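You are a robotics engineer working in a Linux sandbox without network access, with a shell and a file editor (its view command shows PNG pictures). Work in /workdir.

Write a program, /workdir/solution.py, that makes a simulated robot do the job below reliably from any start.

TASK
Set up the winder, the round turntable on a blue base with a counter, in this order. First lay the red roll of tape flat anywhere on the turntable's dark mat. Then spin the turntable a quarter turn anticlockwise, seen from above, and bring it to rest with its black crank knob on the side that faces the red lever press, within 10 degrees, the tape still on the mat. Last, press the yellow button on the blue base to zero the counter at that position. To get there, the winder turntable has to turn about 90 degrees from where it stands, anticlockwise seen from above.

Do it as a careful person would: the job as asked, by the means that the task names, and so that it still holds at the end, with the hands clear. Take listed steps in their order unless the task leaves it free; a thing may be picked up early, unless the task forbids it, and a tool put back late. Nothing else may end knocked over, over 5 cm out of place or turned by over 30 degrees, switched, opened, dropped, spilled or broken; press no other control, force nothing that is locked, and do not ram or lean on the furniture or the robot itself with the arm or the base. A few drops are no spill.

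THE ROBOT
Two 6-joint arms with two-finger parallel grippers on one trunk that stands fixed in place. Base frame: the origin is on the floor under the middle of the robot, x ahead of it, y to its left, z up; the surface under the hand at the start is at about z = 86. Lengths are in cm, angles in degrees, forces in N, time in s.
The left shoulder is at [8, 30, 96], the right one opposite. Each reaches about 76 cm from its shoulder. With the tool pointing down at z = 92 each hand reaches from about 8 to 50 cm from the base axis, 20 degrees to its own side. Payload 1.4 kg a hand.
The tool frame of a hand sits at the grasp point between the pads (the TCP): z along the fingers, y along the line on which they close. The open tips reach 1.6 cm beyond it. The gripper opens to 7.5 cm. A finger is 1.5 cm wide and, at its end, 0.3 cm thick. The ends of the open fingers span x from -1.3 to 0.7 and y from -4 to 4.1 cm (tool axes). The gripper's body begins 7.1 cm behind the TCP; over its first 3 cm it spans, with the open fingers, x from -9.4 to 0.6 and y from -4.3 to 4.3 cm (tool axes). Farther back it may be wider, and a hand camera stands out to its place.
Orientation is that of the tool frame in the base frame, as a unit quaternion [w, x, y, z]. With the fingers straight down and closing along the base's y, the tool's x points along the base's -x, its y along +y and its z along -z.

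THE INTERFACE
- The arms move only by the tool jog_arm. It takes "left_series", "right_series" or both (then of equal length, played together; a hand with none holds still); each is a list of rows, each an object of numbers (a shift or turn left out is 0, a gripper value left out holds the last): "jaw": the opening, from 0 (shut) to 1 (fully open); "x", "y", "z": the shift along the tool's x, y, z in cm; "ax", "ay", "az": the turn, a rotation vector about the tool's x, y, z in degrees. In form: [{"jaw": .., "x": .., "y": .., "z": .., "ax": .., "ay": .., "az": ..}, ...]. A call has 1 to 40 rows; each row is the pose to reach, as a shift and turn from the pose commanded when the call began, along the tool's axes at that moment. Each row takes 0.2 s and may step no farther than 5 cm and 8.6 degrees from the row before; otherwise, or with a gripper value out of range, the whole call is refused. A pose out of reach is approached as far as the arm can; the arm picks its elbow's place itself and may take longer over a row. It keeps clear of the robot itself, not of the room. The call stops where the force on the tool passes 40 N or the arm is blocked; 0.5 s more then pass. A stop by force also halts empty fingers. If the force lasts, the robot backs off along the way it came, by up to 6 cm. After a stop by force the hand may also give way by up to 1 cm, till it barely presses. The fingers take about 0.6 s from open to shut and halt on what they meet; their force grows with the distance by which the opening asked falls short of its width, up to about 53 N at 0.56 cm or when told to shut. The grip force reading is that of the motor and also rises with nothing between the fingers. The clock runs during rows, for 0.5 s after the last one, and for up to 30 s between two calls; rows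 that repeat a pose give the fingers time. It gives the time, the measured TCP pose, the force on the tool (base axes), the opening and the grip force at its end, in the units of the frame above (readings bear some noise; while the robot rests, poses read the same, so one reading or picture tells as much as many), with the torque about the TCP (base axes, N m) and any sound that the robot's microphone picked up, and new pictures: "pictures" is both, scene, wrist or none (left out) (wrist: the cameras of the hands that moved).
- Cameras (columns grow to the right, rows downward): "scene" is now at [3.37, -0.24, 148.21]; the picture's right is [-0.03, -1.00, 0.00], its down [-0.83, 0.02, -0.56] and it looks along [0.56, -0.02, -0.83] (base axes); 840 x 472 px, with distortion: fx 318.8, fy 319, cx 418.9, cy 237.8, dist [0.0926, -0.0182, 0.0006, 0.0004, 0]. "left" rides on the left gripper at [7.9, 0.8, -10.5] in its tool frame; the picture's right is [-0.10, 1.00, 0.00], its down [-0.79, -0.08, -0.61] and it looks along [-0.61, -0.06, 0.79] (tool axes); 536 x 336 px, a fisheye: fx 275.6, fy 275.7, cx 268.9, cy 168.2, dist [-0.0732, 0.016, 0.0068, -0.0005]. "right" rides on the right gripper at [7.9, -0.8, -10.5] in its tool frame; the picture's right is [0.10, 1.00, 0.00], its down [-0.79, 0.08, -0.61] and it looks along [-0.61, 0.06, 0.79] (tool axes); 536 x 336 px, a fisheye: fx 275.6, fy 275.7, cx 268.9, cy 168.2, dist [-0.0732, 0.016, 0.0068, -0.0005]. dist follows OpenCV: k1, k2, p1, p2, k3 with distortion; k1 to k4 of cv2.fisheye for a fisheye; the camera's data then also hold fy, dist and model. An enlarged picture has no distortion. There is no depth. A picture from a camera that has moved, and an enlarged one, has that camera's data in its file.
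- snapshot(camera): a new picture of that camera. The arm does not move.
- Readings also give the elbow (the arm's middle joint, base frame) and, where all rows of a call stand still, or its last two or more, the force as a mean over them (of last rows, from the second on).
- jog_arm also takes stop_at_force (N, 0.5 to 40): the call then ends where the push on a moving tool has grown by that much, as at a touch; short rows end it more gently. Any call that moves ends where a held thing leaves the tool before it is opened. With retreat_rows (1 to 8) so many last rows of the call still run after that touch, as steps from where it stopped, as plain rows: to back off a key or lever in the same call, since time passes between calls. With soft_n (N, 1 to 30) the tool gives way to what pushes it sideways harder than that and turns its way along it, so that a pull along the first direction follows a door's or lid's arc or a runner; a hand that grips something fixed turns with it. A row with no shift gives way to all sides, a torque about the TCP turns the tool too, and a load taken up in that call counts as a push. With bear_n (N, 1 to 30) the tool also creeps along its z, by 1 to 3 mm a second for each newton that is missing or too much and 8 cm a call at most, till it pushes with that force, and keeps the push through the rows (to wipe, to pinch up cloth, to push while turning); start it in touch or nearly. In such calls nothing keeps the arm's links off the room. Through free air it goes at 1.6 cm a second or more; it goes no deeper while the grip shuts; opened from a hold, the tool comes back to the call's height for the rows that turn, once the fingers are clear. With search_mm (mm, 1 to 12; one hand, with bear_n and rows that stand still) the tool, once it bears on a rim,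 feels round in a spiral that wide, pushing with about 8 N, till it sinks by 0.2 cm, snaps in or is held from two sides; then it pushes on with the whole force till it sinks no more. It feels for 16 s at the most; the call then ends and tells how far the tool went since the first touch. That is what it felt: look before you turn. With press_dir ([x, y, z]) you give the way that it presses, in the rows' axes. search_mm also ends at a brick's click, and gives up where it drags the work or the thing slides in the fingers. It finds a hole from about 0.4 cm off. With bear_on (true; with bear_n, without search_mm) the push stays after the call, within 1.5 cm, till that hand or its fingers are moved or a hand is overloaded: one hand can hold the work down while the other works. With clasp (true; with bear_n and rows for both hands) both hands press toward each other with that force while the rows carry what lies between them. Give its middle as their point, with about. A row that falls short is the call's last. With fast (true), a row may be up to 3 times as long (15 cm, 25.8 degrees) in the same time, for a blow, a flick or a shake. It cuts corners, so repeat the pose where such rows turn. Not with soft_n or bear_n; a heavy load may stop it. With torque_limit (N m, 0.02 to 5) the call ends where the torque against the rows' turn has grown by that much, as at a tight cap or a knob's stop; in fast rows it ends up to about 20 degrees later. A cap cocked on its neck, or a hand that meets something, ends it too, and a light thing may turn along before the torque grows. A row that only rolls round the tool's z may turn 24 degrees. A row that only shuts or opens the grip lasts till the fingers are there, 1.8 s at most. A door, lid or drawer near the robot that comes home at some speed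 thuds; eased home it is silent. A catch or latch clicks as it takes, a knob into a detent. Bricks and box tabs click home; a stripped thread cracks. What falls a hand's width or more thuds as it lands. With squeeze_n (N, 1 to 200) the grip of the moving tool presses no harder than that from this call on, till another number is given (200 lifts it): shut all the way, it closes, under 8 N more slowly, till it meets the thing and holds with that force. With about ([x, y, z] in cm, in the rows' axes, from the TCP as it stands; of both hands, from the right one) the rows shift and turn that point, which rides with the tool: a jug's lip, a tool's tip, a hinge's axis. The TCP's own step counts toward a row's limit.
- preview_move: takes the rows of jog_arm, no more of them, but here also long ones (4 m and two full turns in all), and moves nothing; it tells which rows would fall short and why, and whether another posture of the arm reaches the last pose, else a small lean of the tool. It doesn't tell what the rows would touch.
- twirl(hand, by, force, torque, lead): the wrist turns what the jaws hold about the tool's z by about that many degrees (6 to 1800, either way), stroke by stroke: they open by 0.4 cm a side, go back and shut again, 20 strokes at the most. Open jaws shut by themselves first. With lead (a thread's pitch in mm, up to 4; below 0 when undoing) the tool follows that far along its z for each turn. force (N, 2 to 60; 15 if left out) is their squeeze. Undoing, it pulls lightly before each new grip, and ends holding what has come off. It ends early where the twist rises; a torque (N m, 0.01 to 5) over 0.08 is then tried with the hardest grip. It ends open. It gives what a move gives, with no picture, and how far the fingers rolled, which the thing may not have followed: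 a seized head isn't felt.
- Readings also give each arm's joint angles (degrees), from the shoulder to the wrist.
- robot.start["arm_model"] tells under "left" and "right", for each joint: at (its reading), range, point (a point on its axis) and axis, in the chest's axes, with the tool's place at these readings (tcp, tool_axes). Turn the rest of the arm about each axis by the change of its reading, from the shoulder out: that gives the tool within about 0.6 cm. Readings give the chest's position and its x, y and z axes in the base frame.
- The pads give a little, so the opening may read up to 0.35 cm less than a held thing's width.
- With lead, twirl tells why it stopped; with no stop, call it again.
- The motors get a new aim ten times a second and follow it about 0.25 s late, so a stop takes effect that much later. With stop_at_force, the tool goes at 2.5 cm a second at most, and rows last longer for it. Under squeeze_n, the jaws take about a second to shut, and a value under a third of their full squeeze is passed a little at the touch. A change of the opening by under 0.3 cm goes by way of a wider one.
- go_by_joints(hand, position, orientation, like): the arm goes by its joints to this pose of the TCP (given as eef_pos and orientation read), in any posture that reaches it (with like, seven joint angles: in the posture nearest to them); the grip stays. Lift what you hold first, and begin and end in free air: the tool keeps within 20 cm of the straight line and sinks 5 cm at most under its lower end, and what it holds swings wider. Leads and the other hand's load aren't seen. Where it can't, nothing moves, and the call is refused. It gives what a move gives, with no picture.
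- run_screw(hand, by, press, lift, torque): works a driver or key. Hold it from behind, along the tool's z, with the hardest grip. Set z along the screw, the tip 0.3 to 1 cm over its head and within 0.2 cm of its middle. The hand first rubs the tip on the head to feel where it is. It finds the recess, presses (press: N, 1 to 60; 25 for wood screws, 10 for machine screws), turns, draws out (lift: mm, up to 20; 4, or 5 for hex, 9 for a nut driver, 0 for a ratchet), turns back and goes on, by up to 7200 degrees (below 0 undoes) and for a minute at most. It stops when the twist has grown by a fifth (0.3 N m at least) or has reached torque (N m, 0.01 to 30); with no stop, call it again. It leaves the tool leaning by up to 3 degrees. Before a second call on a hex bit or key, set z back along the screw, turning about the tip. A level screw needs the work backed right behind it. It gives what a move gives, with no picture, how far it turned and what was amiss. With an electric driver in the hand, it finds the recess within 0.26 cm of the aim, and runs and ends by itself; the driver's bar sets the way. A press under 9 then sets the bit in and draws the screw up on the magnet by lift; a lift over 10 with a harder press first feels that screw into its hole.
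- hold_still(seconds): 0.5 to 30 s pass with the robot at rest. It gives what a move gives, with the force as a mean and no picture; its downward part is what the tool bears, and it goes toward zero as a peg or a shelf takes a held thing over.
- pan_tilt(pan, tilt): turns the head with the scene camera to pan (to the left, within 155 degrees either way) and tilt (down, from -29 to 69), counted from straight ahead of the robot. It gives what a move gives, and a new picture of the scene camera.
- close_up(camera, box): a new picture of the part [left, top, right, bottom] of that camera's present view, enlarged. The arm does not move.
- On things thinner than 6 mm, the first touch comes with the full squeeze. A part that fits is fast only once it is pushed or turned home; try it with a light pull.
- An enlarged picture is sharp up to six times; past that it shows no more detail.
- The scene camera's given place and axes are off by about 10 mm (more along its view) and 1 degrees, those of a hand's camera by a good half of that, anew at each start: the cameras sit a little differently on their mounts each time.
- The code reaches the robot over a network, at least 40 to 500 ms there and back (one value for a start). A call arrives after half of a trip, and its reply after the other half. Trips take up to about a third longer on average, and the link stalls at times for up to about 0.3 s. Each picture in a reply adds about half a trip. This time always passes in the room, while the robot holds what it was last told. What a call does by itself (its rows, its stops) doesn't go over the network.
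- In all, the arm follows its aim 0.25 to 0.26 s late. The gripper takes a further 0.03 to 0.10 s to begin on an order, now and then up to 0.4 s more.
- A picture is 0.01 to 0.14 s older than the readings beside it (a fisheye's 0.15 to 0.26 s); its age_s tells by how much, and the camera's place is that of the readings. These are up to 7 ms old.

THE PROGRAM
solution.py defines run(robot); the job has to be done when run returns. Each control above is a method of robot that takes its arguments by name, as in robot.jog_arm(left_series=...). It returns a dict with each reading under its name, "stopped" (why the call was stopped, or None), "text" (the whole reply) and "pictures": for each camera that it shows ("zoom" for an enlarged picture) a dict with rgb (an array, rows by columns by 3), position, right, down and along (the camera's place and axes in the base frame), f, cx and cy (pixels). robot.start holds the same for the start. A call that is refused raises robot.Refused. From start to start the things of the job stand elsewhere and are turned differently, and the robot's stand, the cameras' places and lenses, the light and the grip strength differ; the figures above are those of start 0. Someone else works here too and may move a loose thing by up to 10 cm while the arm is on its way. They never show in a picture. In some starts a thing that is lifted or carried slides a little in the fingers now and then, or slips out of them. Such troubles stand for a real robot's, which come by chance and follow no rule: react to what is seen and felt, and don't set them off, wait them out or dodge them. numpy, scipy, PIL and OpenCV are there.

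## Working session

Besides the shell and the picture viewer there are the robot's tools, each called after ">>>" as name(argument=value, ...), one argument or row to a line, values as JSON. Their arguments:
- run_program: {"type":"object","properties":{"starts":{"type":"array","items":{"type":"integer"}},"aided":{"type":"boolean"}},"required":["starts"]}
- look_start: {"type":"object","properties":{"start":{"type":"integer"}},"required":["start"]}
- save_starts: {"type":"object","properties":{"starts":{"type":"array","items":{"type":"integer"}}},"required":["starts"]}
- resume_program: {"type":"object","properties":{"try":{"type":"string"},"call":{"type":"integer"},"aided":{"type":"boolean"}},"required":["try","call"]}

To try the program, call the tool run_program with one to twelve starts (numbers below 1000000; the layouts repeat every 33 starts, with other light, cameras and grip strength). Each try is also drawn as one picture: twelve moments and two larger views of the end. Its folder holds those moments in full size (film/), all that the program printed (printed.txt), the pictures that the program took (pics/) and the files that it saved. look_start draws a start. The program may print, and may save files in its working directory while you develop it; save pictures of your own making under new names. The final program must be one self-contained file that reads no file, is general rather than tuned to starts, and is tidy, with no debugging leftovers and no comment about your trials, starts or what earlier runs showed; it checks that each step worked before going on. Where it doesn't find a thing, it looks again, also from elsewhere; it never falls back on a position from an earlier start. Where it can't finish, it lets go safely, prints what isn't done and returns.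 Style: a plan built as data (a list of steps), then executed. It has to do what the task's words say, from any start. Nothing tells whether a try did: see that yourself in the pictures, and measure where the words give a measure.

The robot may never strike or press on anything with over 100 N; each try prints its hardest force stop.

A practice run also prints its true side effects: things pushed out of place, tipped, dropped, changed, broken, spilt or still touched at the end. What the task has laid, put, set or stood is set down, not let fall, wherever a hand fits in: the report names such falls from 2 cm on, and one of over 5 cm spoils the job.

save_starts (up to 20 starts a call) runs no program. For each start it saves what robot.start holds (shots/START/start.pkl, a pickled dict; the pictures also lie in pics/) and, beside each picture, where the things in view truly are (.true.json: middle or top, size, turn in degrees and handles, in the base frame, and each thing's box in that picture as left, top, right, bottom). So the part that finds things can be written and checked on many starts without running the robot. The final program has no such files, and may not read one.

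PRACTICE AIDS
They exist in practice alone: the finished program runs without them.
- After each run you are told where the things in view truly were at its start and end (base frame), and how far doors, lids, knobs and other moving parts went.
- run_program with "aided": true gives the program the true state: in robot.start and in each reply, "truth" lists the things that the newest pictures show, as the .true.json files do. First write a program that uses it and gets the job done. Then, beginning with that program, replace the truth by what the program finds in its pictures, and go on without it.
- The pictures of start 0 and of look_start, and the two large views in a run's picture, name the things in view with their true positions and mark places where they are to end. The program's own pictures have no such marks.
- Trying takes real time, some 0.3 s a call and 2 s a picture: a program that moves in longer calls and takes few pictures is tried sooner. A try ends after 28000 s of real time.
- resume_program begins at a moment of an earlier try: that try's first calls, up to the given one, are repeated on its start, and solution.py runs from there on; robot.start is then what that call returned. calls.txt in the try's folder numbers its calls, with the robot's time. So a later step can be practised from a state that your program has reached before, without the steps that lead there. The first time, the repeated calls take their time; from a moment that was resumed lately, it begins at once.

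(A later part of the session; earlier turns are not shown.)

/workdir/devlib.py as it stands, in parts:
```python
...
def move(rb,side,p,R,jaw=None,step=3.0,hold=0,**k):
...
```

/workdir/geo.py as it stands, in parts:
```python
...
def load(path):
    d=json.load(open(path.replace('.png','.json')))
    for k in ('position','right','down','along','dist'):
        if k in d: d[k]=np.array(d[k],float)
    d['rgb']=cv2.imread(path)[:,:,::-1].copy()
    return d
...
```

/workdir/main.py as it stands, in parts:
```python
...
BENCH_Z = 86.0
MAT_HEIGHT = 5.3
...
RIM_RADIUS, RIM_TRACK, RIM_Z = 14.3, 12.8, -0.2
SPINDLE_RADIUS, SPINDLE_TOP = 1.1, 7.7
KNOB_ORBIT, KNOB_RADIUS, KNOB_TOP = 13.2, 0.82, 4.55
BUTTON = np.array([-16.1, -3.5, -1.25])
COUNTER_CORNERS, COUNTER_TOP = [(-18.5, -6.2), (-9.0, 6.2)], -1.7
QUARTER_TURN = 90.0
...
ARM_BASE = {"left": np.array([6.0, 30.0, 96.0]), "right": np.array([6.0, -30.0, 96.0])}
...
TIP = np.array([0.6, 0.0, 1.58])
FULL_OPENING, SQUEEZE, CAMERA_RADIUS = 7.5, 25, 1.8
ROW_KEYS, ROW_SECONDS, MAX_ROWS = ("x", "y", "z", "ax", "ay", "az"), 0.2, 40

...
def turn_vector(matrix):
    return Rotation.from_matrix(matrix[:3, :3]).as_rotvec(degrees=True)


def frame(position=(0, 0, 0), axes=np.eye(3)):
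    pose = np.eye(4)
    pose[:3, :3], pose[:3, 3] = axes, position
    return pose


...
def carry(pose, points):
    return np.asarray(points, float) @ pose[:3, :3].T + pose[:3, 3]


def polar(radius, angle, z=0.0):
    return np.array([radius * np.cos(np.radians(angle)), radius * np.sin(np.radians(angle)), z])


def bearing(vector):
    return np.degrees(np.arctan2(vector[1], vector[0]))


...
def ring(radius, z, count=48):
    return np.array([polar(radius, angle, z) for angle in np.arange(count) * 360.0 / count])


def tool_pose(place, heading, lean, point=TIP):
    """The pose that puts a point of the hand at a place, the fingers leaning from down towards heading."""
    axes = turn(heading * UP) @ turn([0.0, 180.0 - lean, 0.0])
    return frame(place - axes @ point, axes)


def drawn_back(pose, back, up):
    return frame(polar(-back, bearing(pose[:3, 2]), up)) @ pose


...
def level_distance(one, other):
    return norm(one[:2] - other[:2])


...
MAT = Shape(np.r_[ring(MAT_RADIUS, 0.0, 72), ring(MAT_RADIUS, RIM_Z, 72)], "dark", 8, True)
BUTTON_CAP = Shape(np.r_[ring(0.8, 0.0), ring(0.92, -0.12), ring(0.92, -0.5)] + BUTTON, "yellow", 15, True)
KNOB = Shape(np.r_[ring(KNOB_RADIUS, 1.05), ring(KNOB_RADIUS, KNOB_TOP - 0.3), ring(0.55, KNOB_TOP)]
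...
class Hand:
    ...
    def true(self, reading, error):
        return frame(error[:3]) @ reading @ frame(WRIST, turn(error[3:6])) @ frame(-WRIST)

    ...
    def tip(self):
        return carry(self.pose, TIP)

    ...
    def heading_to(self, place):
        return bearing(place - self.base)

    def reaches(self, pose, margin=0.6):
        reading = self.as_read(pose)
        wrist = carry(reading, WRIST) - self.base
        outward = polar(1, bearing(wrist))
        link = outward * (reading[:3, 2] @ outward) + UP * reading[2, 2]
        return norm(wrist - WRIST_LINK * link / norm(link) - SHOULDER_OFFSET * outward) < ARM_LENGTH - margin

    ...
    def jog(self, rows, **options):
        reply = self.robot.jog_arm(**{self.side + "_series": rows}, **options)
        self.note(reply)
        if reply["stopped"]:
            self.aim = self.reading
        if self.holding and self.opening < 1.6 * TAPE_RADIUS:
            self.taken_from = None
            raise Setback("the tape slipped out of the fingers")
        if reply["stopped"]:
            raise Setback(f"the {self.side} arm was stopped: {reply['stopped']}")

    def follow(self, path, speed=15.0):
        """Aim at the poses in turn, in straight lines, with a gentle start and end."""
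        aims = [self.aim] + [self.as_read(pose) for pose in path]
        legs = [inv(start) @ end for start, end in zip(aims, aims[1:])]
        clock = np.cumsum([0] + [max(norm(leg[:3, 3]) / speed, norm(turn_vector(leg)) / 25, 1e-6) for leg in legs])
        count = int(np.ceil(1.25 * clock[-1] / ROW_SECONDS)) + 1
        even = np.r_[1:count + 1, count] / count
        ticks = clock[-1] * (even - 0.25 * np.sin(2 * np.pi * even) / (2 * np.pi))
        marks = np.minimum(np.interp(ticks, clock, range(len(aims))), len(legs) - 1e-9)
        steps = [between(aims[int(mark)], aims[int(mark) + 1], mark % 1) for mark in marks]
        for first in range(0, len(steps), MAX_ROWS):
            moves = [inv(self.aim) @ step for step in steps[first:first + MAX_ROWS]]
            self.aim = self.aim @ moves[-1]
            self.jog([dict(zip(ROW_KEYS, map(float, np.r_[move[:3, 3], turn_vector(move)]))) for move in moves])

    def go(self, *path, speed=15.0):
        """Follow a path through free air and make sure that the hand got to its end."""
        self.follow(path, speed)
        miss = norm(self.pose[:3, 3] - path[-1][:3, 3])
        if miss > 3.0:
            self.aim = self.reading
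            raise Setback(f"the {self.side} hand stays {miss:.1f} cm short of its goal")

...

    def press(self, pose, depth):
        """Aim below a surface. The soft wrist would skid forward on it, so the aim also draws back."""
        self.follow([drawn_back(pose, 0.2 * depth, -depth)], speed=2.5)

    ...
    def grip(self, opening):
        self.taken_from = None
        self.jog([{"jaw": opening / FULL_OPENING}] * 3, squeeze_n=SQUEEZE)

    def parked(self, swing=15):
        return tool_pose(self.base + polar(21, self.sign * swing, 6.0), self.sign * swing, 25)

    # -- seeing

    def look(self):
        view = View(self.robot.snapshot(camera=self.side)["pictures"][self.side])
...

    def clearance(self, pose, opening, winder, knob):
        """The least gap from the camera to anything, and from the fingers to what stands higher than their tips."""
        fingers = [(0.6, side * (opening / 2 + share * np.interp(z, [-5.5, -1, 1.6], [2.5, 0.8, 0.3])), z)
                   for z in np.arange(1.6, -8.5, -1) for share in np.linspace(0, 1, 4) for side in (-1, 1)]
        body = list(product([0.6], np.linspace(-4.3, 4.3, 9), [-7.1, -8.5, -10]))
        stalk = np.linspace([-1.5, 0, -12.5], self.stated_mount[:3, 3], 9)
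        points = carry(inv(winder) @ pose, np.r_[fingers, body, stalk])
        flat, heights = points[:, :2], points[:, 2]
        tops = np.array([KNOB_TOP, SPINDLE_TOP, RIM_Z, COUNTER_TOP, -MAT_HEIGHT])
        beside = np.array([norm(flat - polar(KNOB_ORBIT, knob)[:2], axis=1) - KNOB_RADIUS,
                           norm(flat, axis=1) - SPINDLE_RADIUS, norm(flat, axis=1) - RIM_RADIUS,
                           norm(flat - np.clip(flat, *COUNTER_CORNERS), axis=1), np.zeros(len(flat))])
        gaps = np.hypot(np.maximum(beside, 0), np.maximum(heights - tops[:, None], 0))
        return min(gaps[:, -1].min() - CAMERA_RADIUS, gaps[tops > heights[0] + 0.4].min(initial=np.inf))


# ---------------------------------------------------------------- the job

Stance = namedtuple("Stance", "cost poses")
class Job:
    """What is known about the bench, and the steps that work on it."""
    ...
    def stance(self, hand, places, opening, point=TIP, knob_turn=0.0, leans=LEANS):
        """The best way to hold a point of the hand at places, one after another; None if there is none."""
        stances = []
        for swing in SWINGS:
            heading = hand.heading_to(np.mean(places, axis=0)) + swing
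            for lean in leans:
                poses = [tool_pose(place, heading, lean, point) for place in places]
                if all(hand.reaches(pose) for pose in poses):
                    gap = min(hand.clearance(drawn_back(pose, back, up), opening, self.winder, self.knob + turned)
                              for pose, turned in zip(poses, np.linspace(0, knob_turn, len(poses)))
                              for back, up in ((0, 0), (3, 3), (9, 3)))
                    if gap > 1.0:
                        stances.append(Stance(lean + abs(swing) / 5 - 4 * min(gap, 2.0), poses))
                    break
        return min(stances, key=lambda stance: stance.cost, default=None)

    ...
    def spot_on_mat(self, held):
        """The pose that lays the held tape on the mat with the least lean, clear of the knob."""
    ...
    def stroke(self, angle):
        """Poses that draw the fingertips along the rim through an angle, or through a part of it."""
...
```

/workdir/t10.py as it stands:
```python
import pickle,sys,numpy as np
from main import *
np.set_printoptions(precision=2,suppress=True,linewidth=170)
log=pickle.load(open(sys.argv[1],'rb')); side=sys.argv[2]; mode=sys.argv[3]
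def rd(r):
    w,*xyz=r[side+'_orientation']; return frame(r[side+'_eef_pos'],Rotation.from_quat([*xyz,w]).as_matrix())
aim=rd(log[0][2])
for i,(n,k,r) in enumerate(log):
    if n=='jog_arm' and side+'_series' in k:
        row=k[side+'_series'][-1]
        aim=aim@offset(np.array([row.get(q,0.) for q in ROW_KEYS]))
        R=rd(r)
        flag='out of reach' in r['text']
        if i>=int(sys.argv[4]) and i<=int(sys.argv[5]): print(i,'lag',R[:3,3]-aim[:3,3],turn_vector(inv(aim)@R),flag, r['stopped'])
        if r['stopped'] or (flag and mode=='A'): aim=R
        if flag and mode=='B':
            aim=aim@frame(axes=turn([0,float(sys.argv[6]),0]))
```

```bash
cd /workdir && grep "out of reach" runs/007_start3/notes.txt | cut -c1-400; python3 t10.py runs/007_start3/log.pkl right N 0 80 | head -70; cat kin.py | head -60
```

```text
  #44 82.9 r 40 [45.42, 14.54, 94.98] F [1.3, 2.6, 0.4] w 7.51 el 17.7  right hand out of reach, approached as far as the arm can: row 28 (row 28: the arm can't take that pose from this posture; short by 1.7 cm and 2.0 degrees)
  #45 83.8 r 2 [45.93, 15.27, 96.94] F [1.8, 0.1, 0.4] w 7.51 el 15.5  right hand out of reach, approached as far as the arm can: row 1 (row 1: the arm can't take that pose from this posture; short by 1.7 cm and 2.0 degrees)
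  #46 84.8 r 14 [45.85, 15.16, 96.48] F [-0.3, -0.2, 1.3] w 7.51 el 15.7  right hand out of reach, approached as far as the arm can: row 1 (row 1: the arm can't take that pose from this posture; short by 1.5 cm and 2.0 degrees)
  #47 85.7 r 14 [45.76, 15.1, 95.92] F [-1.6, -3.4, 1.1] w 7.51 el 17.0  right hand out of reach, approached as far as the arm can: row 1 (row 1: the arm can't take that pose from this posture; short by 1.6 cm and 2.0 degrees)
  #48 86.6 r 14 [45.69, 15.14, 95.72] F [-3.1, -3.9, 0.6] w 7.51 el 17.0  right hand out of reach, approached as far as the arm can: row 1 (row 1: the arm can't take that pose from this posture; short by 1.6 cm and 2.0 degrees)
5 lag [-0.14  0.   -0.6 ] [ 0.    0.92 -0.  ] False None
6 lag [ 0.21 -0.08  0.07] [ 0.18 -0.22  0.  ] False None
9 lag [ 0.21 -0.08  0.06] [ 0.18 -0.22  0.  ] False None
10 lag [-0.11 -0.26 -0.08] [0.51 0.13 0.4 ] False None
12 lag [ 0.07 -0.15  0.22] [ 0.12 -0.14  0.38] False None
14 lag [-0.35 -0.24 -0.05] [-0.08  0.51  0.01] False None
15 lag [-0.4  -0.18  0.08] [-0.18  0.55 -0.23] False None
17 lag [-0.49 -0.18 -0.07] [-0.06  0.41 -0.05] False None
18 lag [-0.31 -0.01  0.21] [ 0.09 -0.07 -0.01] False None
19 lag [-0.24  0.02  0.09] [0.07 0.07 0.04] False None
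20 lag [-0.35 -0.18 -1.27] [0.19 1.43 0.04] False None
21 lag [-0.33 -0.16 -1.37] [ 0.03  1.74 -0.02] False None
22 lag [-0.2   0.12 -0.13] [0.09 0.41 0.01] False None
23 lag [-0.24  0.15  0.37] [-0.09 -0.06  0.16] False None
25 lag [ 0.23  0.06 -0.34] [0.14 0.67 0.39] False None
26 lag [ 0.24  0.05 -0.11] [-0.14 -0.11 -0.08] False None
33 lag [-0.18  0.3  -0.19] [ 0.01  0.6  -0.33] False None
43 lag [-0.18  0.2  -0.11] [ 0.11  0.55 -0.35] False None
44 lag [-10.8  -24.63   2.27] [16.44  6.24 24.95] True None
45 lag [-10.99 -25.48   4.42] [16.67  2.68 26.69] True None
46 lag [ -7.16 -53.06   9.26] [33.81  5.75 53.3 ] True None
47 lag [  9.92 -74.65  15.25] [50.78  9.72 79.41] True None
48 lag [ 35.26 -84.26  23.03] [ 68.74  13.3  104.86] True None
49 lag [ 32.44 -83.44  22.04] [ 67.62  14.16 104.79] False None
50 lag [ 31.94 -83.34  21.85] [ 68.96  13.75 103.79] False None
51 lag [ 17.75 -83.65  21.11] [ 67.98  15.   104.32] False None
52 lag [ -35.95 -143.03   10.25] [ 52.28  20.52 112.55] False None
59 lag [ -54.29 -153.62    7.94] [ 60.24  19.53 108.07] False None
import pickle,numpy as np
from scipy.spatial.transform import Rotation as Rot
from scipy.optimize import least_squares
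np.set_printoptions(precision=2,suppress=True,linewidth=160)
class Kin:
    def __init__(s,start,side):
        m=start['arm_model'][side]; idx=[0,1,3,4,5,6]
        s.at=np.array(m['at'])[idx]; s.range=np.array(m['range'])[idx]
        s.pt=np.array(m['point'])[idx]+start['chest position']; s.ax=np.array(m['axis'])[idx]; s.ax/=np.linalg.norm(s.ax,axis=1)[:,None]
        s.tcp=np.array(m['tcp'])+start['chest position']; s.R=np.array(m['tool_axes']).T
    def fk(s,q,allp=False):
        R=np.eye(3); t=np.zeros(3); pts=[]
        for a,p,d in zip(s.ax,s.pt,np.radians(q-s.at)):
            pts.append(R@p+t)
            Rj=Rot.from_rotvec(a*d).as_matrix()
            t=t+R@(p-Rj@p); R=R@Rj
        return (R@s.tcp+t,R@s.R,np.array(pts)) if allp else (R@s.tcp+t,R@s.R)
    def ik(s,p,R,q0=None):
        def f(q):
            a,b=s.fk(q); return np.r_[a-p,20*Rot.from_matrix(b@R.T).as_rotvec()]
        r=least_squares(f,np.clip(s.at if q0 is None else q0,s.range[:,0]+.01,s.range[:,1]-.01),bounds=(s.range[:,0],s.range[:,1]))
        return r.x,np.linalg.norm(r.fun)
def ori(az,tilt,roll=0):
    return (Rot.from_euler('z',az,degrees=True)*Rot.from_euler('y',180-tilt,degrees=True)*Rot.from_euler('z',roll,degrees=True)).as_matrix()
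```

```bash
cd /workdir && grep -n -A14 "spot_on_mat \[ 74.2" runs/011_start17/notes.txt | cut -c1-200; ls runs/011_start17 runs/011_start17/film; cat runs/011_start17/calls.txt | sed -n 45,62p | cut -c1-150
```

```text
71:spot_on_mat [ 74.2  -14.36  93.27] head 12.9 lean 64.0 spot [-2.93 -6.57  0.95] gap 1.8 (0.2s)
72-  #53 99.8 r 12 [72.78, -14.1, 96.57] F [0.7, 0.3, 2.0] w 5.93 el 41.0 
73-  #54 101.8 r 7 [73.71, -13.88, 93.75] F [-6.7, -1.1, -0.5] w 5.93 el 35.8 
74-  #55 104.0 r 8 [74.65, -13.78, 93.77] F [-2.4, -1.0, 3.6] w 5.93 el 33.6 
75-lower [ 74.2  -14.36  93.27] head 12.9 lean 64.0 miss [0.34 0.06 1.63] tip [ 75.71 -14.03  93.7 ] (0.0s)
76-  #56 105.6 r 5 [75.06, -13.61, 93.8] F [5.8, 1.0, 3.4] w 5.93 el 39.9 
77-press tip [ 76.14 -13.86  93.82] aim [ 75.08 -14.16  90.73] (0.0s)
78-  #57 107.0 r 3 [74.41, -13.77, 92.3] F [-0.7, -0.7, 1.1] w 7.5 el 41.4 
79-  #58 109.5 r 9 [74.49, -13.67, 96.01] F [-9.1, -2.0, -1.7] w 7.5 el 30.3 
80-  #59 115.8 r 28 [26.44, -34.49, 103.27] F [1.4, 0.8, 0.4] w 7.5 el 111.2 
81-  #60 pan_tilt 0 48
82-  #61 close_up scene [377, 121, 542, 249]
83-inspect (array([77.76, -7.7 , 91.3 ]), -0.7) knob 181.5 [0.94] tape [-3.19 -6.61  1.21] [-0.01 -0.    1.  ] 7.3 [1. 1.] (0.5s)
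84-  #62 122.2 r 3 [26.4, -34.46, 103.25] F [0.5, -0.1, 1.6] w 0.0 el 111.2 
85-  #63 126.2 r 17 [54.57, -14.63, 101.18] F [-4.4, -1.4, -2.1] w 0.0 el 86.6 
runs/011_start17:
calls.txt
film
film.png
log.pkl
notes.txt
pics
printed.txt
solution.py

runs/011_start17/film:
00_0s.png
01_12s.png
02_24s.png
03_41s.png
04_58s.png
05_75s.png
06_88s.png
07_110s.png
08_126s.png
09_151s.png
10_161s.png
11_178s.png
45 81.5 s snapshot
46 83.6 s jog_arm
47 85.6 s jog_arm
48 87.6 s jog_arm
49 90.8 s jog_arm
50 91.0 s snapshot
51 96.4 s jog_arm
52 96.5 s snapshot
53 99.8 s jog_arm
54 101.8 s jog_arm
55 104.0 s jog_arm
56 105.6 s jog_arm
57 107.0 s jog_arm
58 109.5 s jog_arm
59 115.8 s jog_arm
60 116.8 s pan_tilt
61 117.1 s close_up
62 122.2 s jog_arm
```

View /workdir/runs/011_start17/film.png

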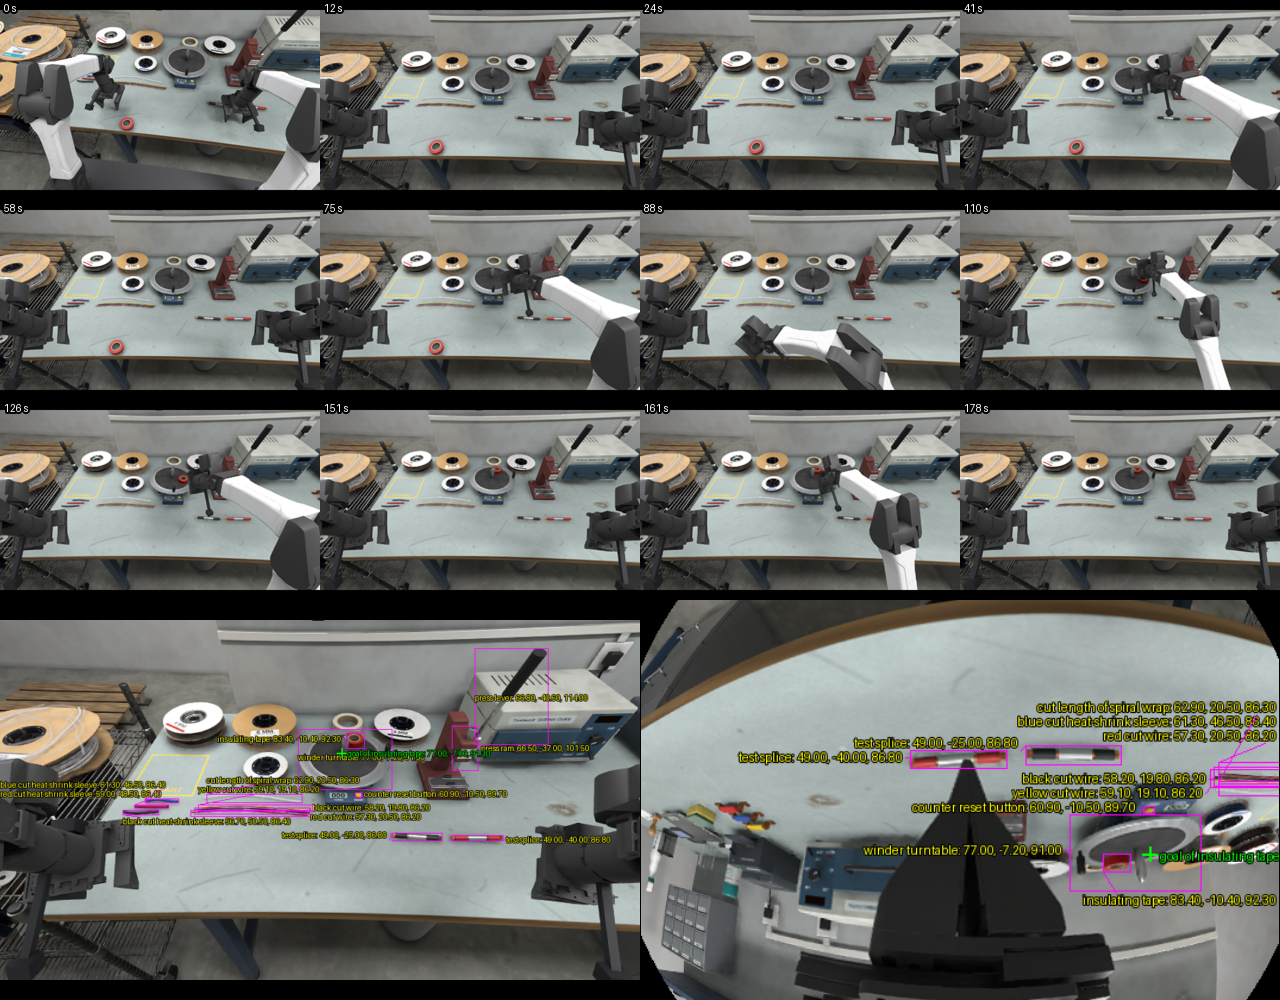

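```bash
cd /workdir && python3 - <<'EOF'
import json,glob,numpy as np
from main import *
np.set_printoptions(precision=1,suppress=True,linewidth=170)
f=sorted(glob.glob('shots/0/pics/*scene*.true.json'))[0]
d=json.load(open(f))
for t in (d if isinstance(d,list) else d.get('things',d)): print(json.dumps(t)[:260])
EOF
```

```text
{"name": "insulating tape", "centre": [48.4, 14.9, 86.9], "size": [6.2, 6.2, 1.9], "yaw": -145.0, "tilt": 0, "foot_top_z": [86.0, 87.9], "box": [337, 210, 365, 236]}
{"name": "winder mat", "top": [77.0, -17.0, 91.3], "size": [22.4, 22.4], "yaw": -90.0}
{"name": "winder turntable", "centre": [76.8, -17.0, 91.0], "handles": [[63.8, -17.0, 94.2]], "moves": "turns", "axis": [0.0, 0.0, 1.0], "pivot": [77.0, -17.0, 90.5], "now": 0.0, "shut_open": [0.0, 360.0], "box": [422, 90, 533, 164]}
{"name": "counter reset button", "centre": [60.9, -20.5, 89.7], "handles": [[60.9, -20.5, 90.1]], "moves": "slides", "axis": [0.0, 0.0, -1.0], "now": -0.0, "shut_open": [0.0, 0.3], "box": [494, 167, 502, 173]}
{"name": "test splice", "centre": [57.7, -31.9, 86.8], "size": [12.4, 1.5, 1.5], "yaw": -94.0, "tilt": 0, "foot_top_z": [86.0, 87.5], "box": [518, 183, 561, 189]}
{"name": "red cut heat-shrink sleeve", "centre": [59.0, 38.5, 86.4], "corners": [[59.0, 34.0, 86.4], [59.0, 43.0, 86.4], [59.0, 43.0, 86.4], [59.0, 34.0, 86.4]], "top_z": 86.4, "box": [269, 190, 277, 194]}
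{"name": "blue cut heat-shrink sleeve", "centre": [61.3, 36.5, 86.4], "corners": [[61.2, 41.0, 86.4], [61.2, 41.0, 86.4], [60.9, 32.0, 86.4], [60.9, 32.0, 86.4]], "top_z": 86.4, "box": [260, 183, 286, 188]}
{"name": "test splice", "centre": [57.7, -46.9, 86.8], "size": [12.4, 1.5, 1.5], "yaw": -89.0, "tilt": 0, "foot_top_z": [86.0, 87.5], "box": [611, 179, 636, 187]}
{"name": "red cut wire", "centre": [57.3, 10.5, 86.2], "corners": [[56.3, -6.0, 86.2], [57.0, 27.0, 86.2], [57.0, 27.0, 86.2], [56.3, -6.0, 86.2]], "top_z": 86.2, "box": [304, 192, 439, 199]}
{"name": "black cut wire", "centre": [58.2, 9.8, 86.2], "corners": [[57.2, -6.6, 86.2], [57.9, 26.2, 86.2], [57.9, 26.2, 86.2], [57.2, -6.6, 86.2]], "top_z": 86.2, "box": [308, 190, 441, 196]}
{"name": "yellow cut wire", "centre": [59.1, 9.1, 86.2], "corners": [[58.1, -7.2, 86.2], [58.8, 25.4, 86.2], [58.8, 25.4, 86.2], [58.1, -7.2, 86.2]], "top_z": 86.2, "box": [312, 187, 444, 194]}
{"name": "cut length of spiral wrap", "centre": [62.9, 10.5, 86.3], "corners": [[62.5, 25.0, 86.3], [62.5, 25.0, 86.3], [61.3, -4.0, 86.3], [61.3, -4.0, 86.3]], "top_z": 86.3, "box": [316, 174, 427, 183]}
{"name": "press ram", "centre": [66.5, -47.0, 101.5], "moves": "slides", "axis": [0.0, 0.0, -1.0], "now": -0.0, "shut_open": [0.0, 3.8], "box": [613, 74, 652, 124]}
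{"name": "blue tubing reel", "centre": [74.5, 8.0, 87.4], "size": [14.0, 14.0, 2.8], "yaw": -90.0, "tilt": 0, "foot_top_z": [86.0, 88.8], "box": [357, 123, 410, 166]}
{"name": "press lever", "centre": [66.8, -50.6, 114.0], "handles": [[64.5, -50.6, 122.3]], "moves": "turns", "axis": [0.0, -1.0, 0.0], "pivot": [70.0, -50.6, 102.0], "now": -0.0, "shut_open": [0.0, 70.0], "box": [645, -12, 747, 94]}
{"name": "spiral wrap tail", "centre": [54.5, 69.8, 88.3], "corners": [[54.9, 83.5, 91.2], [52.1, 86.8, 91.5], [43.7, 57.2, 87.5], [52.0, 59.9, 86.0]], "top_z": 91.5, "box": [143, 208, 153, 236]}
```

```bash
cd /workdir && cat > lay.py <<'EOF'
import json,glob,numpy as np,pickle
def things(s):
    out={}
    for f in sorted(glob.glob(f'shots/{s}/pics/*.true.json')):
        d=json.load(open(f))
        for i,t in enumerate(d if isinstance(d,list) else d.get('things',d)):
            out.setdefault(t['name'],[])
            if not any(u.get('centre')==t.get('centre') and u.get('top')==t.get('top') for u in out[t['name']]): out[t['name']].append(t)
    return out
if __name__=='__main__':
    for s in range(33):
        t=things(s)
        print(s,'pivot',t['winder mat'][0]['top'][:2],'tape',t.get('insulating tape',[{}])[0].get('centre'),'splices',[x['centre'][:2] for x in t.get('test splice',[])],'wire',t.get('red cut wire',[{}])[0].get('centre'), 'reel',t.get('blue tubing reel',[{}])[0].get('centre'))
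EOF
python3 lay.py
```

```text
0 pivot [77.0, -17.0] tape [48.4, 14.9, 86.9] splices [[57.7, -31.9], [57.7, -46.9]] wire [57.3, 10.5, 86.2] reel [74.5, 8.0, 87.4]
1 pivot [77.0, -12.0] tape [47.0, 6.2, 86.9] splices [[45.8, -30.0], [45.8, -45.0]] wire [57.3, 15.5, 86.2] reel [74.5, 13.0, 87.4]
2 pivot [82.0, -12.0] tape [53.6, 7.8, 86.9] splices [[52.4, -30.0], [52.4, -45.0]] wire [62.3, 15.5, 86.2] reel [79.5, 13.0, 87.4]
3 pivot [77.0, -7.0] tape [43.7, -1.6, 86.9] splices [[57.7, -34.0], [57.7, -49.0]] wire [57.3, 20.5, 86.2] reel [74.5, 18.0, 87.4]
4 pivot [82.0, -12.0] tape [47.0, -3.1, 86.9] splices [[62.7, -34.3], [62.7, -49.3]] wire [62.3, 15.5, 86.2] reel [79.5, 13.0, 87.4]
5 pivot [77.0, -17.0] tape [51.5, 14.4, 86.9] splices [[57.7, -31.5], [57.7, -46.5]] wire [57.3, 10.5, 86.2] reel [74.5, 8.0, 87.4]
6 pivot [82.0, -12.0] tape [43.4, 10.7, 86.9] splices [[62.7, -34.0], [62.7, -49.0]] wire [62.3, 15.5, 86.2] reel [79.5, 13.0, 87.4]
7 pivot [77.0, 3.0] tape [34.4, 6.5, 86.9] splices [[57.7, -25.6], [57.7, -40.6]] wire [57.3, 30.5, 86.2] reel [74.5, 28.0, 87.4]
8 pivot [77.0, -17.0] tape [51.7, -6.9, 86.9] splices [[57.7, -40.9], [57.7, -55.9]] wire [57.3, 10.5, 86.2] reel [74.5, 8.0, 87.4]
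9 pivot [82.0, -12.0] tape [43.1, 15.8, 86.9] splices [[53.5, -30.0], [53.5, -45.0]] wire [62.3, 15.5, 86.2] reel [79.5, 13.0, 87.4]
10 pivot [77.0, -7.0] tape [40.7, -0.7, 86.9] splices [[53.3, -25.0], [53.3, -40.0]] wire [57.3, 20.5, 86.2] reel [74.5, 18.0, 87.4]
11 pivot [77.0, -17.0] tape [39.7, -0.9, 86.9] splices [[41.2, -35.0], [41.2, -50.0]] wire [57.3, 10.5, 86.2] reel [74.5, 8.0, 87.4]
12 pivot [77.0, -7.0] tape [35.9, 7.5, 86.9] splices [[52.8, -25.0], [52.8, -40.0]] wire [57.3, 20.5, 86.2] reel [74.5, 18.0, 87.4]
13 pivot [77.0, -12.0] tape [45.3, -15.8, 86.9] splices [[57.7, -48.2], [57.7, -63.2]] wire [57.3, 15.5, 86.2] reel [74.5, 13.0, 87.4]
14 pivot [77.0, 3.0] tape [43.0, 7.0, 86.9] splices [[57.7, -28.3], [57.7, -43.3]] wire [57.3, 30.5, 86.2] reel [74.5, 28.0, 87.4]
15 pivot [77.0, 13.0] tape [54.9, 12.2, 86.9] splices [[57.7, -36.9], [57.7, -21.9]] wire [57.3, 40.5, 86.2] reel [74.5, 38.0, 87.4]
16 pivot [77.0, -7.0] tape [38.2, 21.4, 86.9] splices [[53.5, -25.0], [53.5, -40.0]] wire [57.3, 20.5, 86.2] reel [74.5, 18.0, 87.4]
17 pivot [77.0, -7.0] tape [32.5, 19.7, 86.9] splices [[49.0, -25.0], [49.0, -40.0]] wire [57.3, 20.5, 86.2] reel [74.5, 18.0, 87.4]
18 pivot [77.0, -17.0] tape [51.2, -4.9, 86.9] splices [[51.6, -35.0], [51.6, -50.0]] wire [57.3, 10.5, 86.2] reel [74.5, 8.0, 87.4]
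19 pivot [77.0, -17.0] tape [41.6, -7.4, 86.9] splices [[57.7, -53.5], [57.7, -68.5]] wire [57.3, 10.5, 86.2] reel [74.5, 8.0, 87.4]
20 pivot [77.0, 3.0] tape [47.4, -11.5, 86.9] splices [[57.7, -34.4], [57.7, -49.4]] wire [57.3, 30.5, 86.2] reel [74.5, 28.0, 87.4]
21 pivot [77.0, 13.0] tape [38.1, 24.1, 86.9] splices [[48.0, -20.0], [48.0, -5.0]] wire [57.3, 40.5, 86.2] reel [74.5, 38.0, 87.4]
22 pivot [82.0, -17.0] tape [43.1, -7.8, 86.9] splices [[48.5, -35.0], [48.5, -50.0]] wire [62.3, 10.5, 86.2] reel None
23 pivot [82.0, -12.0] tape [46.2, -10.6, 86.9] splices [[62.7, -46.5], [62.7, -61.5]] wire [62.3, 15.5, 86.2] reel [79.5, 13.0, 87.4]
24 pivot [77.0, -17.0] tape [43.2, -6.4, 86.9] splices [[44.9, -35.0], [44.9, -50.0]] wire [57.3, 10.5, 86.2] reel [74.5, 8.0, 87.4]
25 pivot [82.0, -17.0] tape [57.5, -24.0, 86.9] splices [[62.7, -46.7], [62.7, -61.7]] wire [62.3, 10.5, 86.2] reel None
26 pivot [77.0, 3.0] tape [32.7, 11.4, 86.9] splices [[53.7, -30.0], [53.7, -15.0]] wire [57.3, 30.5, 86.2] reel [74.5, 28.0, 87.4]
27 pivot [77.0, -7.0] tape [40.0, 4.2, 86.9] splices [[57.7, -39.3], [57.7, -54.3]] wire [57.3, 20.5, 86.2] reel [74.5, 18.0, 87.4]
28 pivot [82.0, -12.0] tape [40.3, -8.2, 86.9] splices [[49.7, -30.0], [49.7, -45.0]] wire [62.3, 15.5, 86.2] reel [79.5, 13.0, 87.4]
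29 pivot [77.0, -7.0] tape [51.8, -8.7, 86.9] splices [[57.7, -37.4], [57.7, -52.4]] wire [57.3, 20.5, 86.2] reel [74.5, 18.0, 87.4]
30 pivot [82.0, -12.0] tape [51.6, 4.6, 86.9] splices [[62.7, -25.2], [62.7, -40.2]] wire [62.3, 15.5, 86.2] reel [79.5, 13.0, 87.4]
31 pivot [77.0, -17.0] tape [44.1, -3.7, 86.9] splices [[42.0, -35.0], [42.0, -50.0]] wire [57.3, 10.5, 86.2] reel [74.5, 8.0, 87.4]
32 pivot [77.0, -7.0] tape [36.3, 7.9, 86.9] splices [[57.7, -34.6], [57.7, -19.6]] wire [57.3, 20.5, 86.2] reel [74.5, 18.0, 87.4]
```

```bash
cd /workdir && cat > t11.py <<'EOF'
from main import *
import pickle,types
from lay import things
np.set_printoptions(precision=2,suppress=True,linewidth=170)
st=pickle.load(open('shots/0/start.pkl','rb'))
rb=types.SimpleNamespace(start=st)
job=Job(rb)
h=job.hands[1]
for err in (0,-6,6):
  h.error=np.array([0,0,0,0,err,0.])
  for lean in (40,46,50,54):
    rs=[r for r in np.arange(10,80,0.5) if h.reaches(tool_pose(h.base+polar(r,20,86.2-96),20,lean))]
    p=tool_pose(np.array([0,0,86.2]),0,lean)
    print(err,lean,rs[0],rs[-1],'camera z over bench',carry(p@h.stated_mount,[0,0,0])[2]-86)
for s in range(33):
    t=things(s); piv=np.array(t['winder mat'][0]['top']); tp=np.array(t['insulating tape'][0]['centre'])
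    b=min(ARM_BASE.values(),key=lambda b:norm(piv-b)); print(s,round(level_distance(tp,b),1),end='; ')
EOF
python3 t11.py
```

```text
0 40 10.0 63.5 camera z over bench 4.684059934834934
0 46 10.0 66.5 camera z over bench 3.2696227383232213
0 50 10.0 68.0 camera z over bench 2.307006825111884
0 54 10.0 69.5 camera z over bench 1.3341257864441758
-6 40 10.0 63.0 camera z over bench 4.684059934834934
-6 46 10.0 65.5 camera z over bench 3.2696227383232213
-6 50 10.0 67.5 camera z over bench 2.307006825111884
-6 54 10.0 69.0 camera z over bench 1.3341257864441758
6 40 10.0 64.5 camera z over bench 4.684059934834934
6 46 10.0 67.0 camera z over bench 3.2696227383232213
6 50 10.0 68.5 camera z over bench 2.307006825111884
6 54 10.0 70.0 camera z over bench 1.3341257864441758
0 61.8; 1 54.7; 2 60.8; 3 47.2; 4 49.0; 5 63.6; 6 55.3; 7 36.9; 8 51.2; 9 58.9; 10 45.4; 11 44.5; 12 48.0; 13 41.8; 14 43.6; 15 52.0; 16 60.7; 17 56.3; 18 51.7; 19 42.2; 20 58.6; 21 32.6; 22 43.2; 23 44.6; 24 44.1; 25 51.8; 26 32.5; 27 48.2; 28 40.6; 29 50.5; 30 57.2; 31 46.3; 32 48.5; 
```

```bash
cd /workdir && cp main.py main_v2.py && python3 - <<'EOF'
import re
s=open('main.py').read()
def rep(a,b,n=1):
    global s
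    assert s.count(a)>=1,(a,s.count(a))
    assert n==0 or s.count(a)==n,(a,s.count(a))
    s=s.replace(a,b)

rep('''FULL_OPENING, SQUEEZE, CAMERA_RADIUS = 7.5, 25, 1.8
''','''FULL_OPENING, CAMERA_RADIUS = 7.5, 1.8
FIRM_GRIP, LOOSE_GRIP = 25, 5
''')

rep('''        if reply["stopped"]:
            self.aim = self.reading
        if self.holding and''','''        # Rows count from the pose last commanded, which the robot resets when it stops or falls short.
        if reply["stopped"]:
            self.aim = self.reading
        elif "out of reach" in reply["text"]:
            self.aim = frame(self.aim[:3, 3], self.reading[:3, :3])
            self.check_aim(3.0)
        if self.holding and''')

rep('''    def follow(self, path, speed=15.0):
''','''    def check_aim(self, allowed):
        """Take the reading for the commanded pose where the two differ by more than the joints' lag."""
        lag = inv(self.aim) @ self.reading
        if max(norm(lag[:3, 3]), norm(turn_vector(lag))) > allowed:
            self.aim = self.reading

    def follow(self, path, speed=15.0, **options):
''')
rep('''            self.jog([dict(zip(ROW_KEYS, map(float, np.r_[move[:3, 3], turn_vector(move)]))) for move in moves])
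''','''            rows = [dict(zip(ROW_KEYS, map(float, np.r_[move[:3, 3], turn_vector(move)]))) for move in moves]
            self.jog(rows, **options)
''')
rep('''        if miss > 3.0:
            self.aim = self.reading
            raise''','''        if miss > 3.0:
            raise''')
rep('''    def press(self, pose, depth):''','''    def press(self, pose, depth, **options):''')
rep('''-depth)], speed=2.5)''','''-depth)], speed=2.5, **options)''')
rep('''squeeze_n=SQUEEZE)''','''squeeze_n=FIRM_GRIP)''')
rep('''    def parked(self, swing=15):
        return tool_pose(self.base + polar(21, self.sign * swing, 6.0), self.sign * swing, 25)
''','''    def parked(self, swing=15):
        return tool_pose(self.base + polar(21, self.sign * swing, 6.0), self.sign * swing, 25)

    def is_parked(self):
        return level_distance(self.tip, self.base) < 26 and self.tip[2] > BENCH_Z + 10
''')

a=s.index('    def clearance(self'); b=s.index('# ---------------------------------------------------------------- the job')
s=s[:a]+'''    def clearance(self, pose, opening, winder, knob):
        """The least gap on the way in to a pose: of the camera to anything, of the fingers to what tops their tips."""
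        widths = [(opening / 2 + np.interp(z, [-5.5, -1, 1.6], [2.5, 0.8, 0.3]), z) for z in np.arange(1.6, -8.5, -1)]
        hand = [(0.6, y, z) for width, z in widths + [(4.3, -10)] for y in np.linspace(-width, width, 7)]
        stalk = np.linspace([-1.5, 0, -12.5], self.stated_mount[:3, 3], 9)
        points = np.array([carry(inv(winder) @ drawn_back(pose, back, min(2 * back, 3.0)), np.r_[hand, stalk])
                           for back in np.arange(0, 13, 1.5)])
        flat, heights = points[..., :2], points[..., 2]
        tops = np.array([KNOB_TOP, SPINDLE_TOP, RIM_Z, BUTTON[2], COUNTER_TOP, -MAT_HEIGHT])
        beside = np.array([norm(flat - polar(KNOB_ORBIT, knob)[:2], axis=2) - KNOB_RADIUS,
                           norm(flat, axis=2) - SPINDLE_RADIUS, norm(flat, axis=2) - RIM_RADIUS,
                           norm(flat - BUTTON[:2], axis=2) - BUTTON_RADIUS,
                           norm(flat - np.clip(flat, *COUNTER_CORNERS), axis=2), np.zeros_like(heights)])
        gaps = np.hypot(np.maximum(beside, 0), np.maximum(heights - tops[:, None, None], 0))
        return min(gaps[..., -1].min() - CAMERA_RADIUS, gaps[tops > heights[0, 0] + 0.4].min(initial=np.inf))


'''+s[b:]
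rep('''BUTTON = np.array([-16.1, -3.5, -1.25])
''','''BUTTON, BUTTON_RADIUS = np.array([-16.1, -3.5, -1.25]), 0.92
''')
rep('''np.r_[ring(0.8, 0.0), ring(0.92, -0.12), ring(0.92, -0.5)] + BUTTON, "yellow", 15, True)''',
'''np.r_[ring(0.8, 0.0), ring(BUTTON_RADIUS, -0.12), ring(BUTTON_RADIUS, -0.5)] + BUTTON,
                   "yellow", 15, True)''')
rep('''                    gap = min(hand.clearance(drawn_back(pose, back, up), opening, self.winder, self.knob + turned)
                              for pose, turned in zip(poses, np.linspace(0, knob_turn, len(poses)))
                              for back, up in ((0, 0), (3, 3), (9, 3)))
''','''                    gap = min(hand.clearance(pose, opening, self.winder, self.knob + turned)
                              for pose, turned in zip(poses, np.linspace(0, knob_turn, len(poses))))
''')
open('main.py','w').write(s)
EOF
cat > t12.py <<'EOF'
from main import *
import pickle,types,time
np.set_printoptions(precision=1,suppress=True,linewidth=170)
st=pickle.load(open('shots/0/start.pkl','rb'))
job=Job(types.SimpleNamespace(start=st))
for piv in [(77,-17),(77,-7),(82,-12),(82,-17),(77,3),(77,13)]:
  for ex,pitch in [(0,0),(-2,-6),(2,6),(-3,-6),(-2,0)]:
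    job.winder=frame([*piv,91.3]); job.knob=180.
    h=job.hand=min(job.hands,key=lambda h:norm(job.pivot-h.base)); h.error=np.array([ex,0,0,0,pitch,0.])
    held=np.array([0.4,0,1.25]); t=time.time()
    try:
        p=job.spot_on_mat(held); sp=carry(inv(job.winder)@p,held)
        out='spot r %.1f at %.0f head %.0f (arm %.0f) lean %.0f gap %.1f'%(norm(sp[:2]),bearing(sp)%360,bearing(p[:3,2]),h.heading_to(job.pivot),np.degrees(np.arccos(-p[2,2])),h.clearance(p,7.5,job.winder,180))
    except Setback as e: out=str(e)
    t1=time.time()-t; t=time.time()
    try:
        ps=job.stroke(90.); p=ps[0]
        out+=' | stroke %.0f..%.0f head %.0f lean %.0f'%(bearing(carry(inv(job.winder)@ps[0],TIP))%360,bearing(carry(inv(job.winder)@ps[-1],TIP))%360,bearing(p[:3,2]),np.degrees(np.arccos(-p[2,2])))
    except Setback as e: out+=' | '+str(e)
    print(piv,ex,pitch,out,'%.1fs %.1fs'%(t1,time.time()-t))
EOF
python3 t12.py
```

```text
(77, -17) 0 0 spot r 7.2 at 230 head 6 (arm 10) lean 52 gap 1.3 | stroke 145..235 head 10 lean 46 0.4s 0.9s
(77, -17) -2 -6 spot r 7.2 at 246 head 15 (arm 10) lean 62 gap 2.1 | stroke 145..235 head 10 lean 50 0.5s 1.0s
(77, -17) 2 6 spot r 7.2 at 246 head 5 (arm 10) lean 48 gap 2.3 | stroke 145..235 head 10 lean 46 0.2s 0.9s
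(77, -17) -3 -6 spot r 7.2 at 238 head 16 (arm 10) lean 62 gap 1.5 | stroke 145..235 head 10 lean 52 0.5s 1.0s
(77, -17) -2 0 spot r 7.2 at 238 head 6 (arm 10) lean 58 gap 1.1 | stroke 145..235 head 10 lean 48 0.4s 0.9s
(77, -7) 0 0 spot r 7.2 at 230 head 25 (arm 18) lean 56 gap 1.6 | stroke 153..243 head 18 lean 50 0.4s 0.5s
(77, -7) -2 -6 spot r 7.2 at 230 head 25 (arm 18) lean 62 gap 1.6 | stroke 153..243 head 18 lean 56 0.2s 0.4s
(77, -7) 2 6 spot r 7.2 at 246 head 14 (arm 18) lean 52 gap 2.7 | stroke 153..243 head 18 lean 46 0.2s 0.5s
(77, -7) -3 -6 spot r 7.2 at 246 head 14 (arm 18) lean 68 gap 1.8 | stroke 153..243 head 18 lean 58 0.2s 0.4s
(77, -7) -2 0 spot r 7.2 at 246 head 14 (arm 18) lean 64 gap 1.8 | stroke 153..243 head 18 lean 54 0.2s 0.4s
(82, -12) 0 0 spot r 7.2 at 233 head 20 (arm 13) lean 68 gap 1.4 | stroke 148..238 head 13 lean 58 0.2s 0.4s
(82, -12) -2 -6 spot r 8.5 at 225 head 20 (arm 13) lean 70 gap 1.4 | stroke 148..238 head 13 lean 64 0.4s 0.3s
(82, -12) 2 6 spot r 7.2 at 241 head 19 (arm 13) lean 62 gap 2.1 | stroke 148..238 head 13 lean 52 0.2s 0.5s
(82, -12) -3 -6 no spot on the mat is within reach | stroke 148..238 head 13 lean 66 0.4s 0.2s
(82, -12) -2 0 spot r 7.7 at 225 head 20 (arm 13) lean 70 gap 1.0 | stroke 148..238 head 13 lean 62 0.3s 0.2s
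(82, -17) 0 0 spot r 7.2 at 238 head 15 (arm 10) lean 66 gap 1.3 | stroke 145..235 head 10 lean 56 0.2s 0.4s
(82, -17) -2 -6 spot r 8.5 at 230 head 15 (arm 10) lean 70 gap 1.3 | stroke 145..235 head 10 lean 62 0.8s 0.6s
(82, -17) 2 6 spot r 7.2 at 238 head 5 (arm 10) lean 58 gap 1.0 | stroke 145..235 head 10 lean 50 0.4s 0.9s
(82, -17) -3 -6 no spot on the mat is within reach | stroke 145..235 head 10 lean 64 0.8s 0.3s
(82, -17) -2 0 spot r 7.7 at 222 head 26 (arm 10) lean 70 gap 1.4 | stroke 145..235 head 10 lean 60 0.4s 0.6s
(77, 3) 0 0 spot r 7.2 at 119 head -17 (arm -21) lean 60 gap 1.9 | stroke 114..204 head -21 lean 52 0.4s 0.8s
(77, 3) -2 -6 spot r 7.2 at 135 head -28 (arm -21) lean 64 gap 1.7 | stroke 114..204 head -21 lean 58 0.3s 0.6s
(77, 3) 2 6 spot r 7.2 at 119 head -17 (arm -21) lean 54 gap 2.1 | stroke 114..204 head -21 lean 48 0.4s 0.9s
(77, 3) -3 -6 spot r 7.2 at 135 head -28 (arm -21) lean 68 gap 1.7 | stroke 114..204 head -21 lean 62 0.2s 0.6s
(77, 3) -2 0 spot r 7.2 at 127 head -28 (arm -21) lean 64 gap 2.3 | stroke 114..204 head -21 lean 58 0.4s 0.5s
(77, 13) 0 0 spot r 7.2 at 127 head -10 (arm -13) lean 54 gap 1.2 | stroke 122..212 head -13 lean 46 0.2s 0.5s
(77, 13) -2 -6 spot r 7.2 at 119 head -19 (arm -13) lean 62 gap 2.1 | stroke 122..212 head -13 lean 52 0.2s 0.5s
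(77, 13) 2 6 spot r 7.2 at 119 head -9 (arm -13) lean 48 gap 2.5 | stroke 122..212 head -13 lean 46 0.2s 0.4s
(77, 13) -3 -6 spot r 7.2 at 127 head -20 (arm -13) lean 62 gap 1.4 | stroke 122..212 head -13 lean 54 0.2s 0.4s
(77, 13) -2 0 spot r 7.2 at 119 head -19 (arm -13) lean 60 gap 2.1 | stroke 122..212 head -13 lean 50 0.2s 0.5s
```

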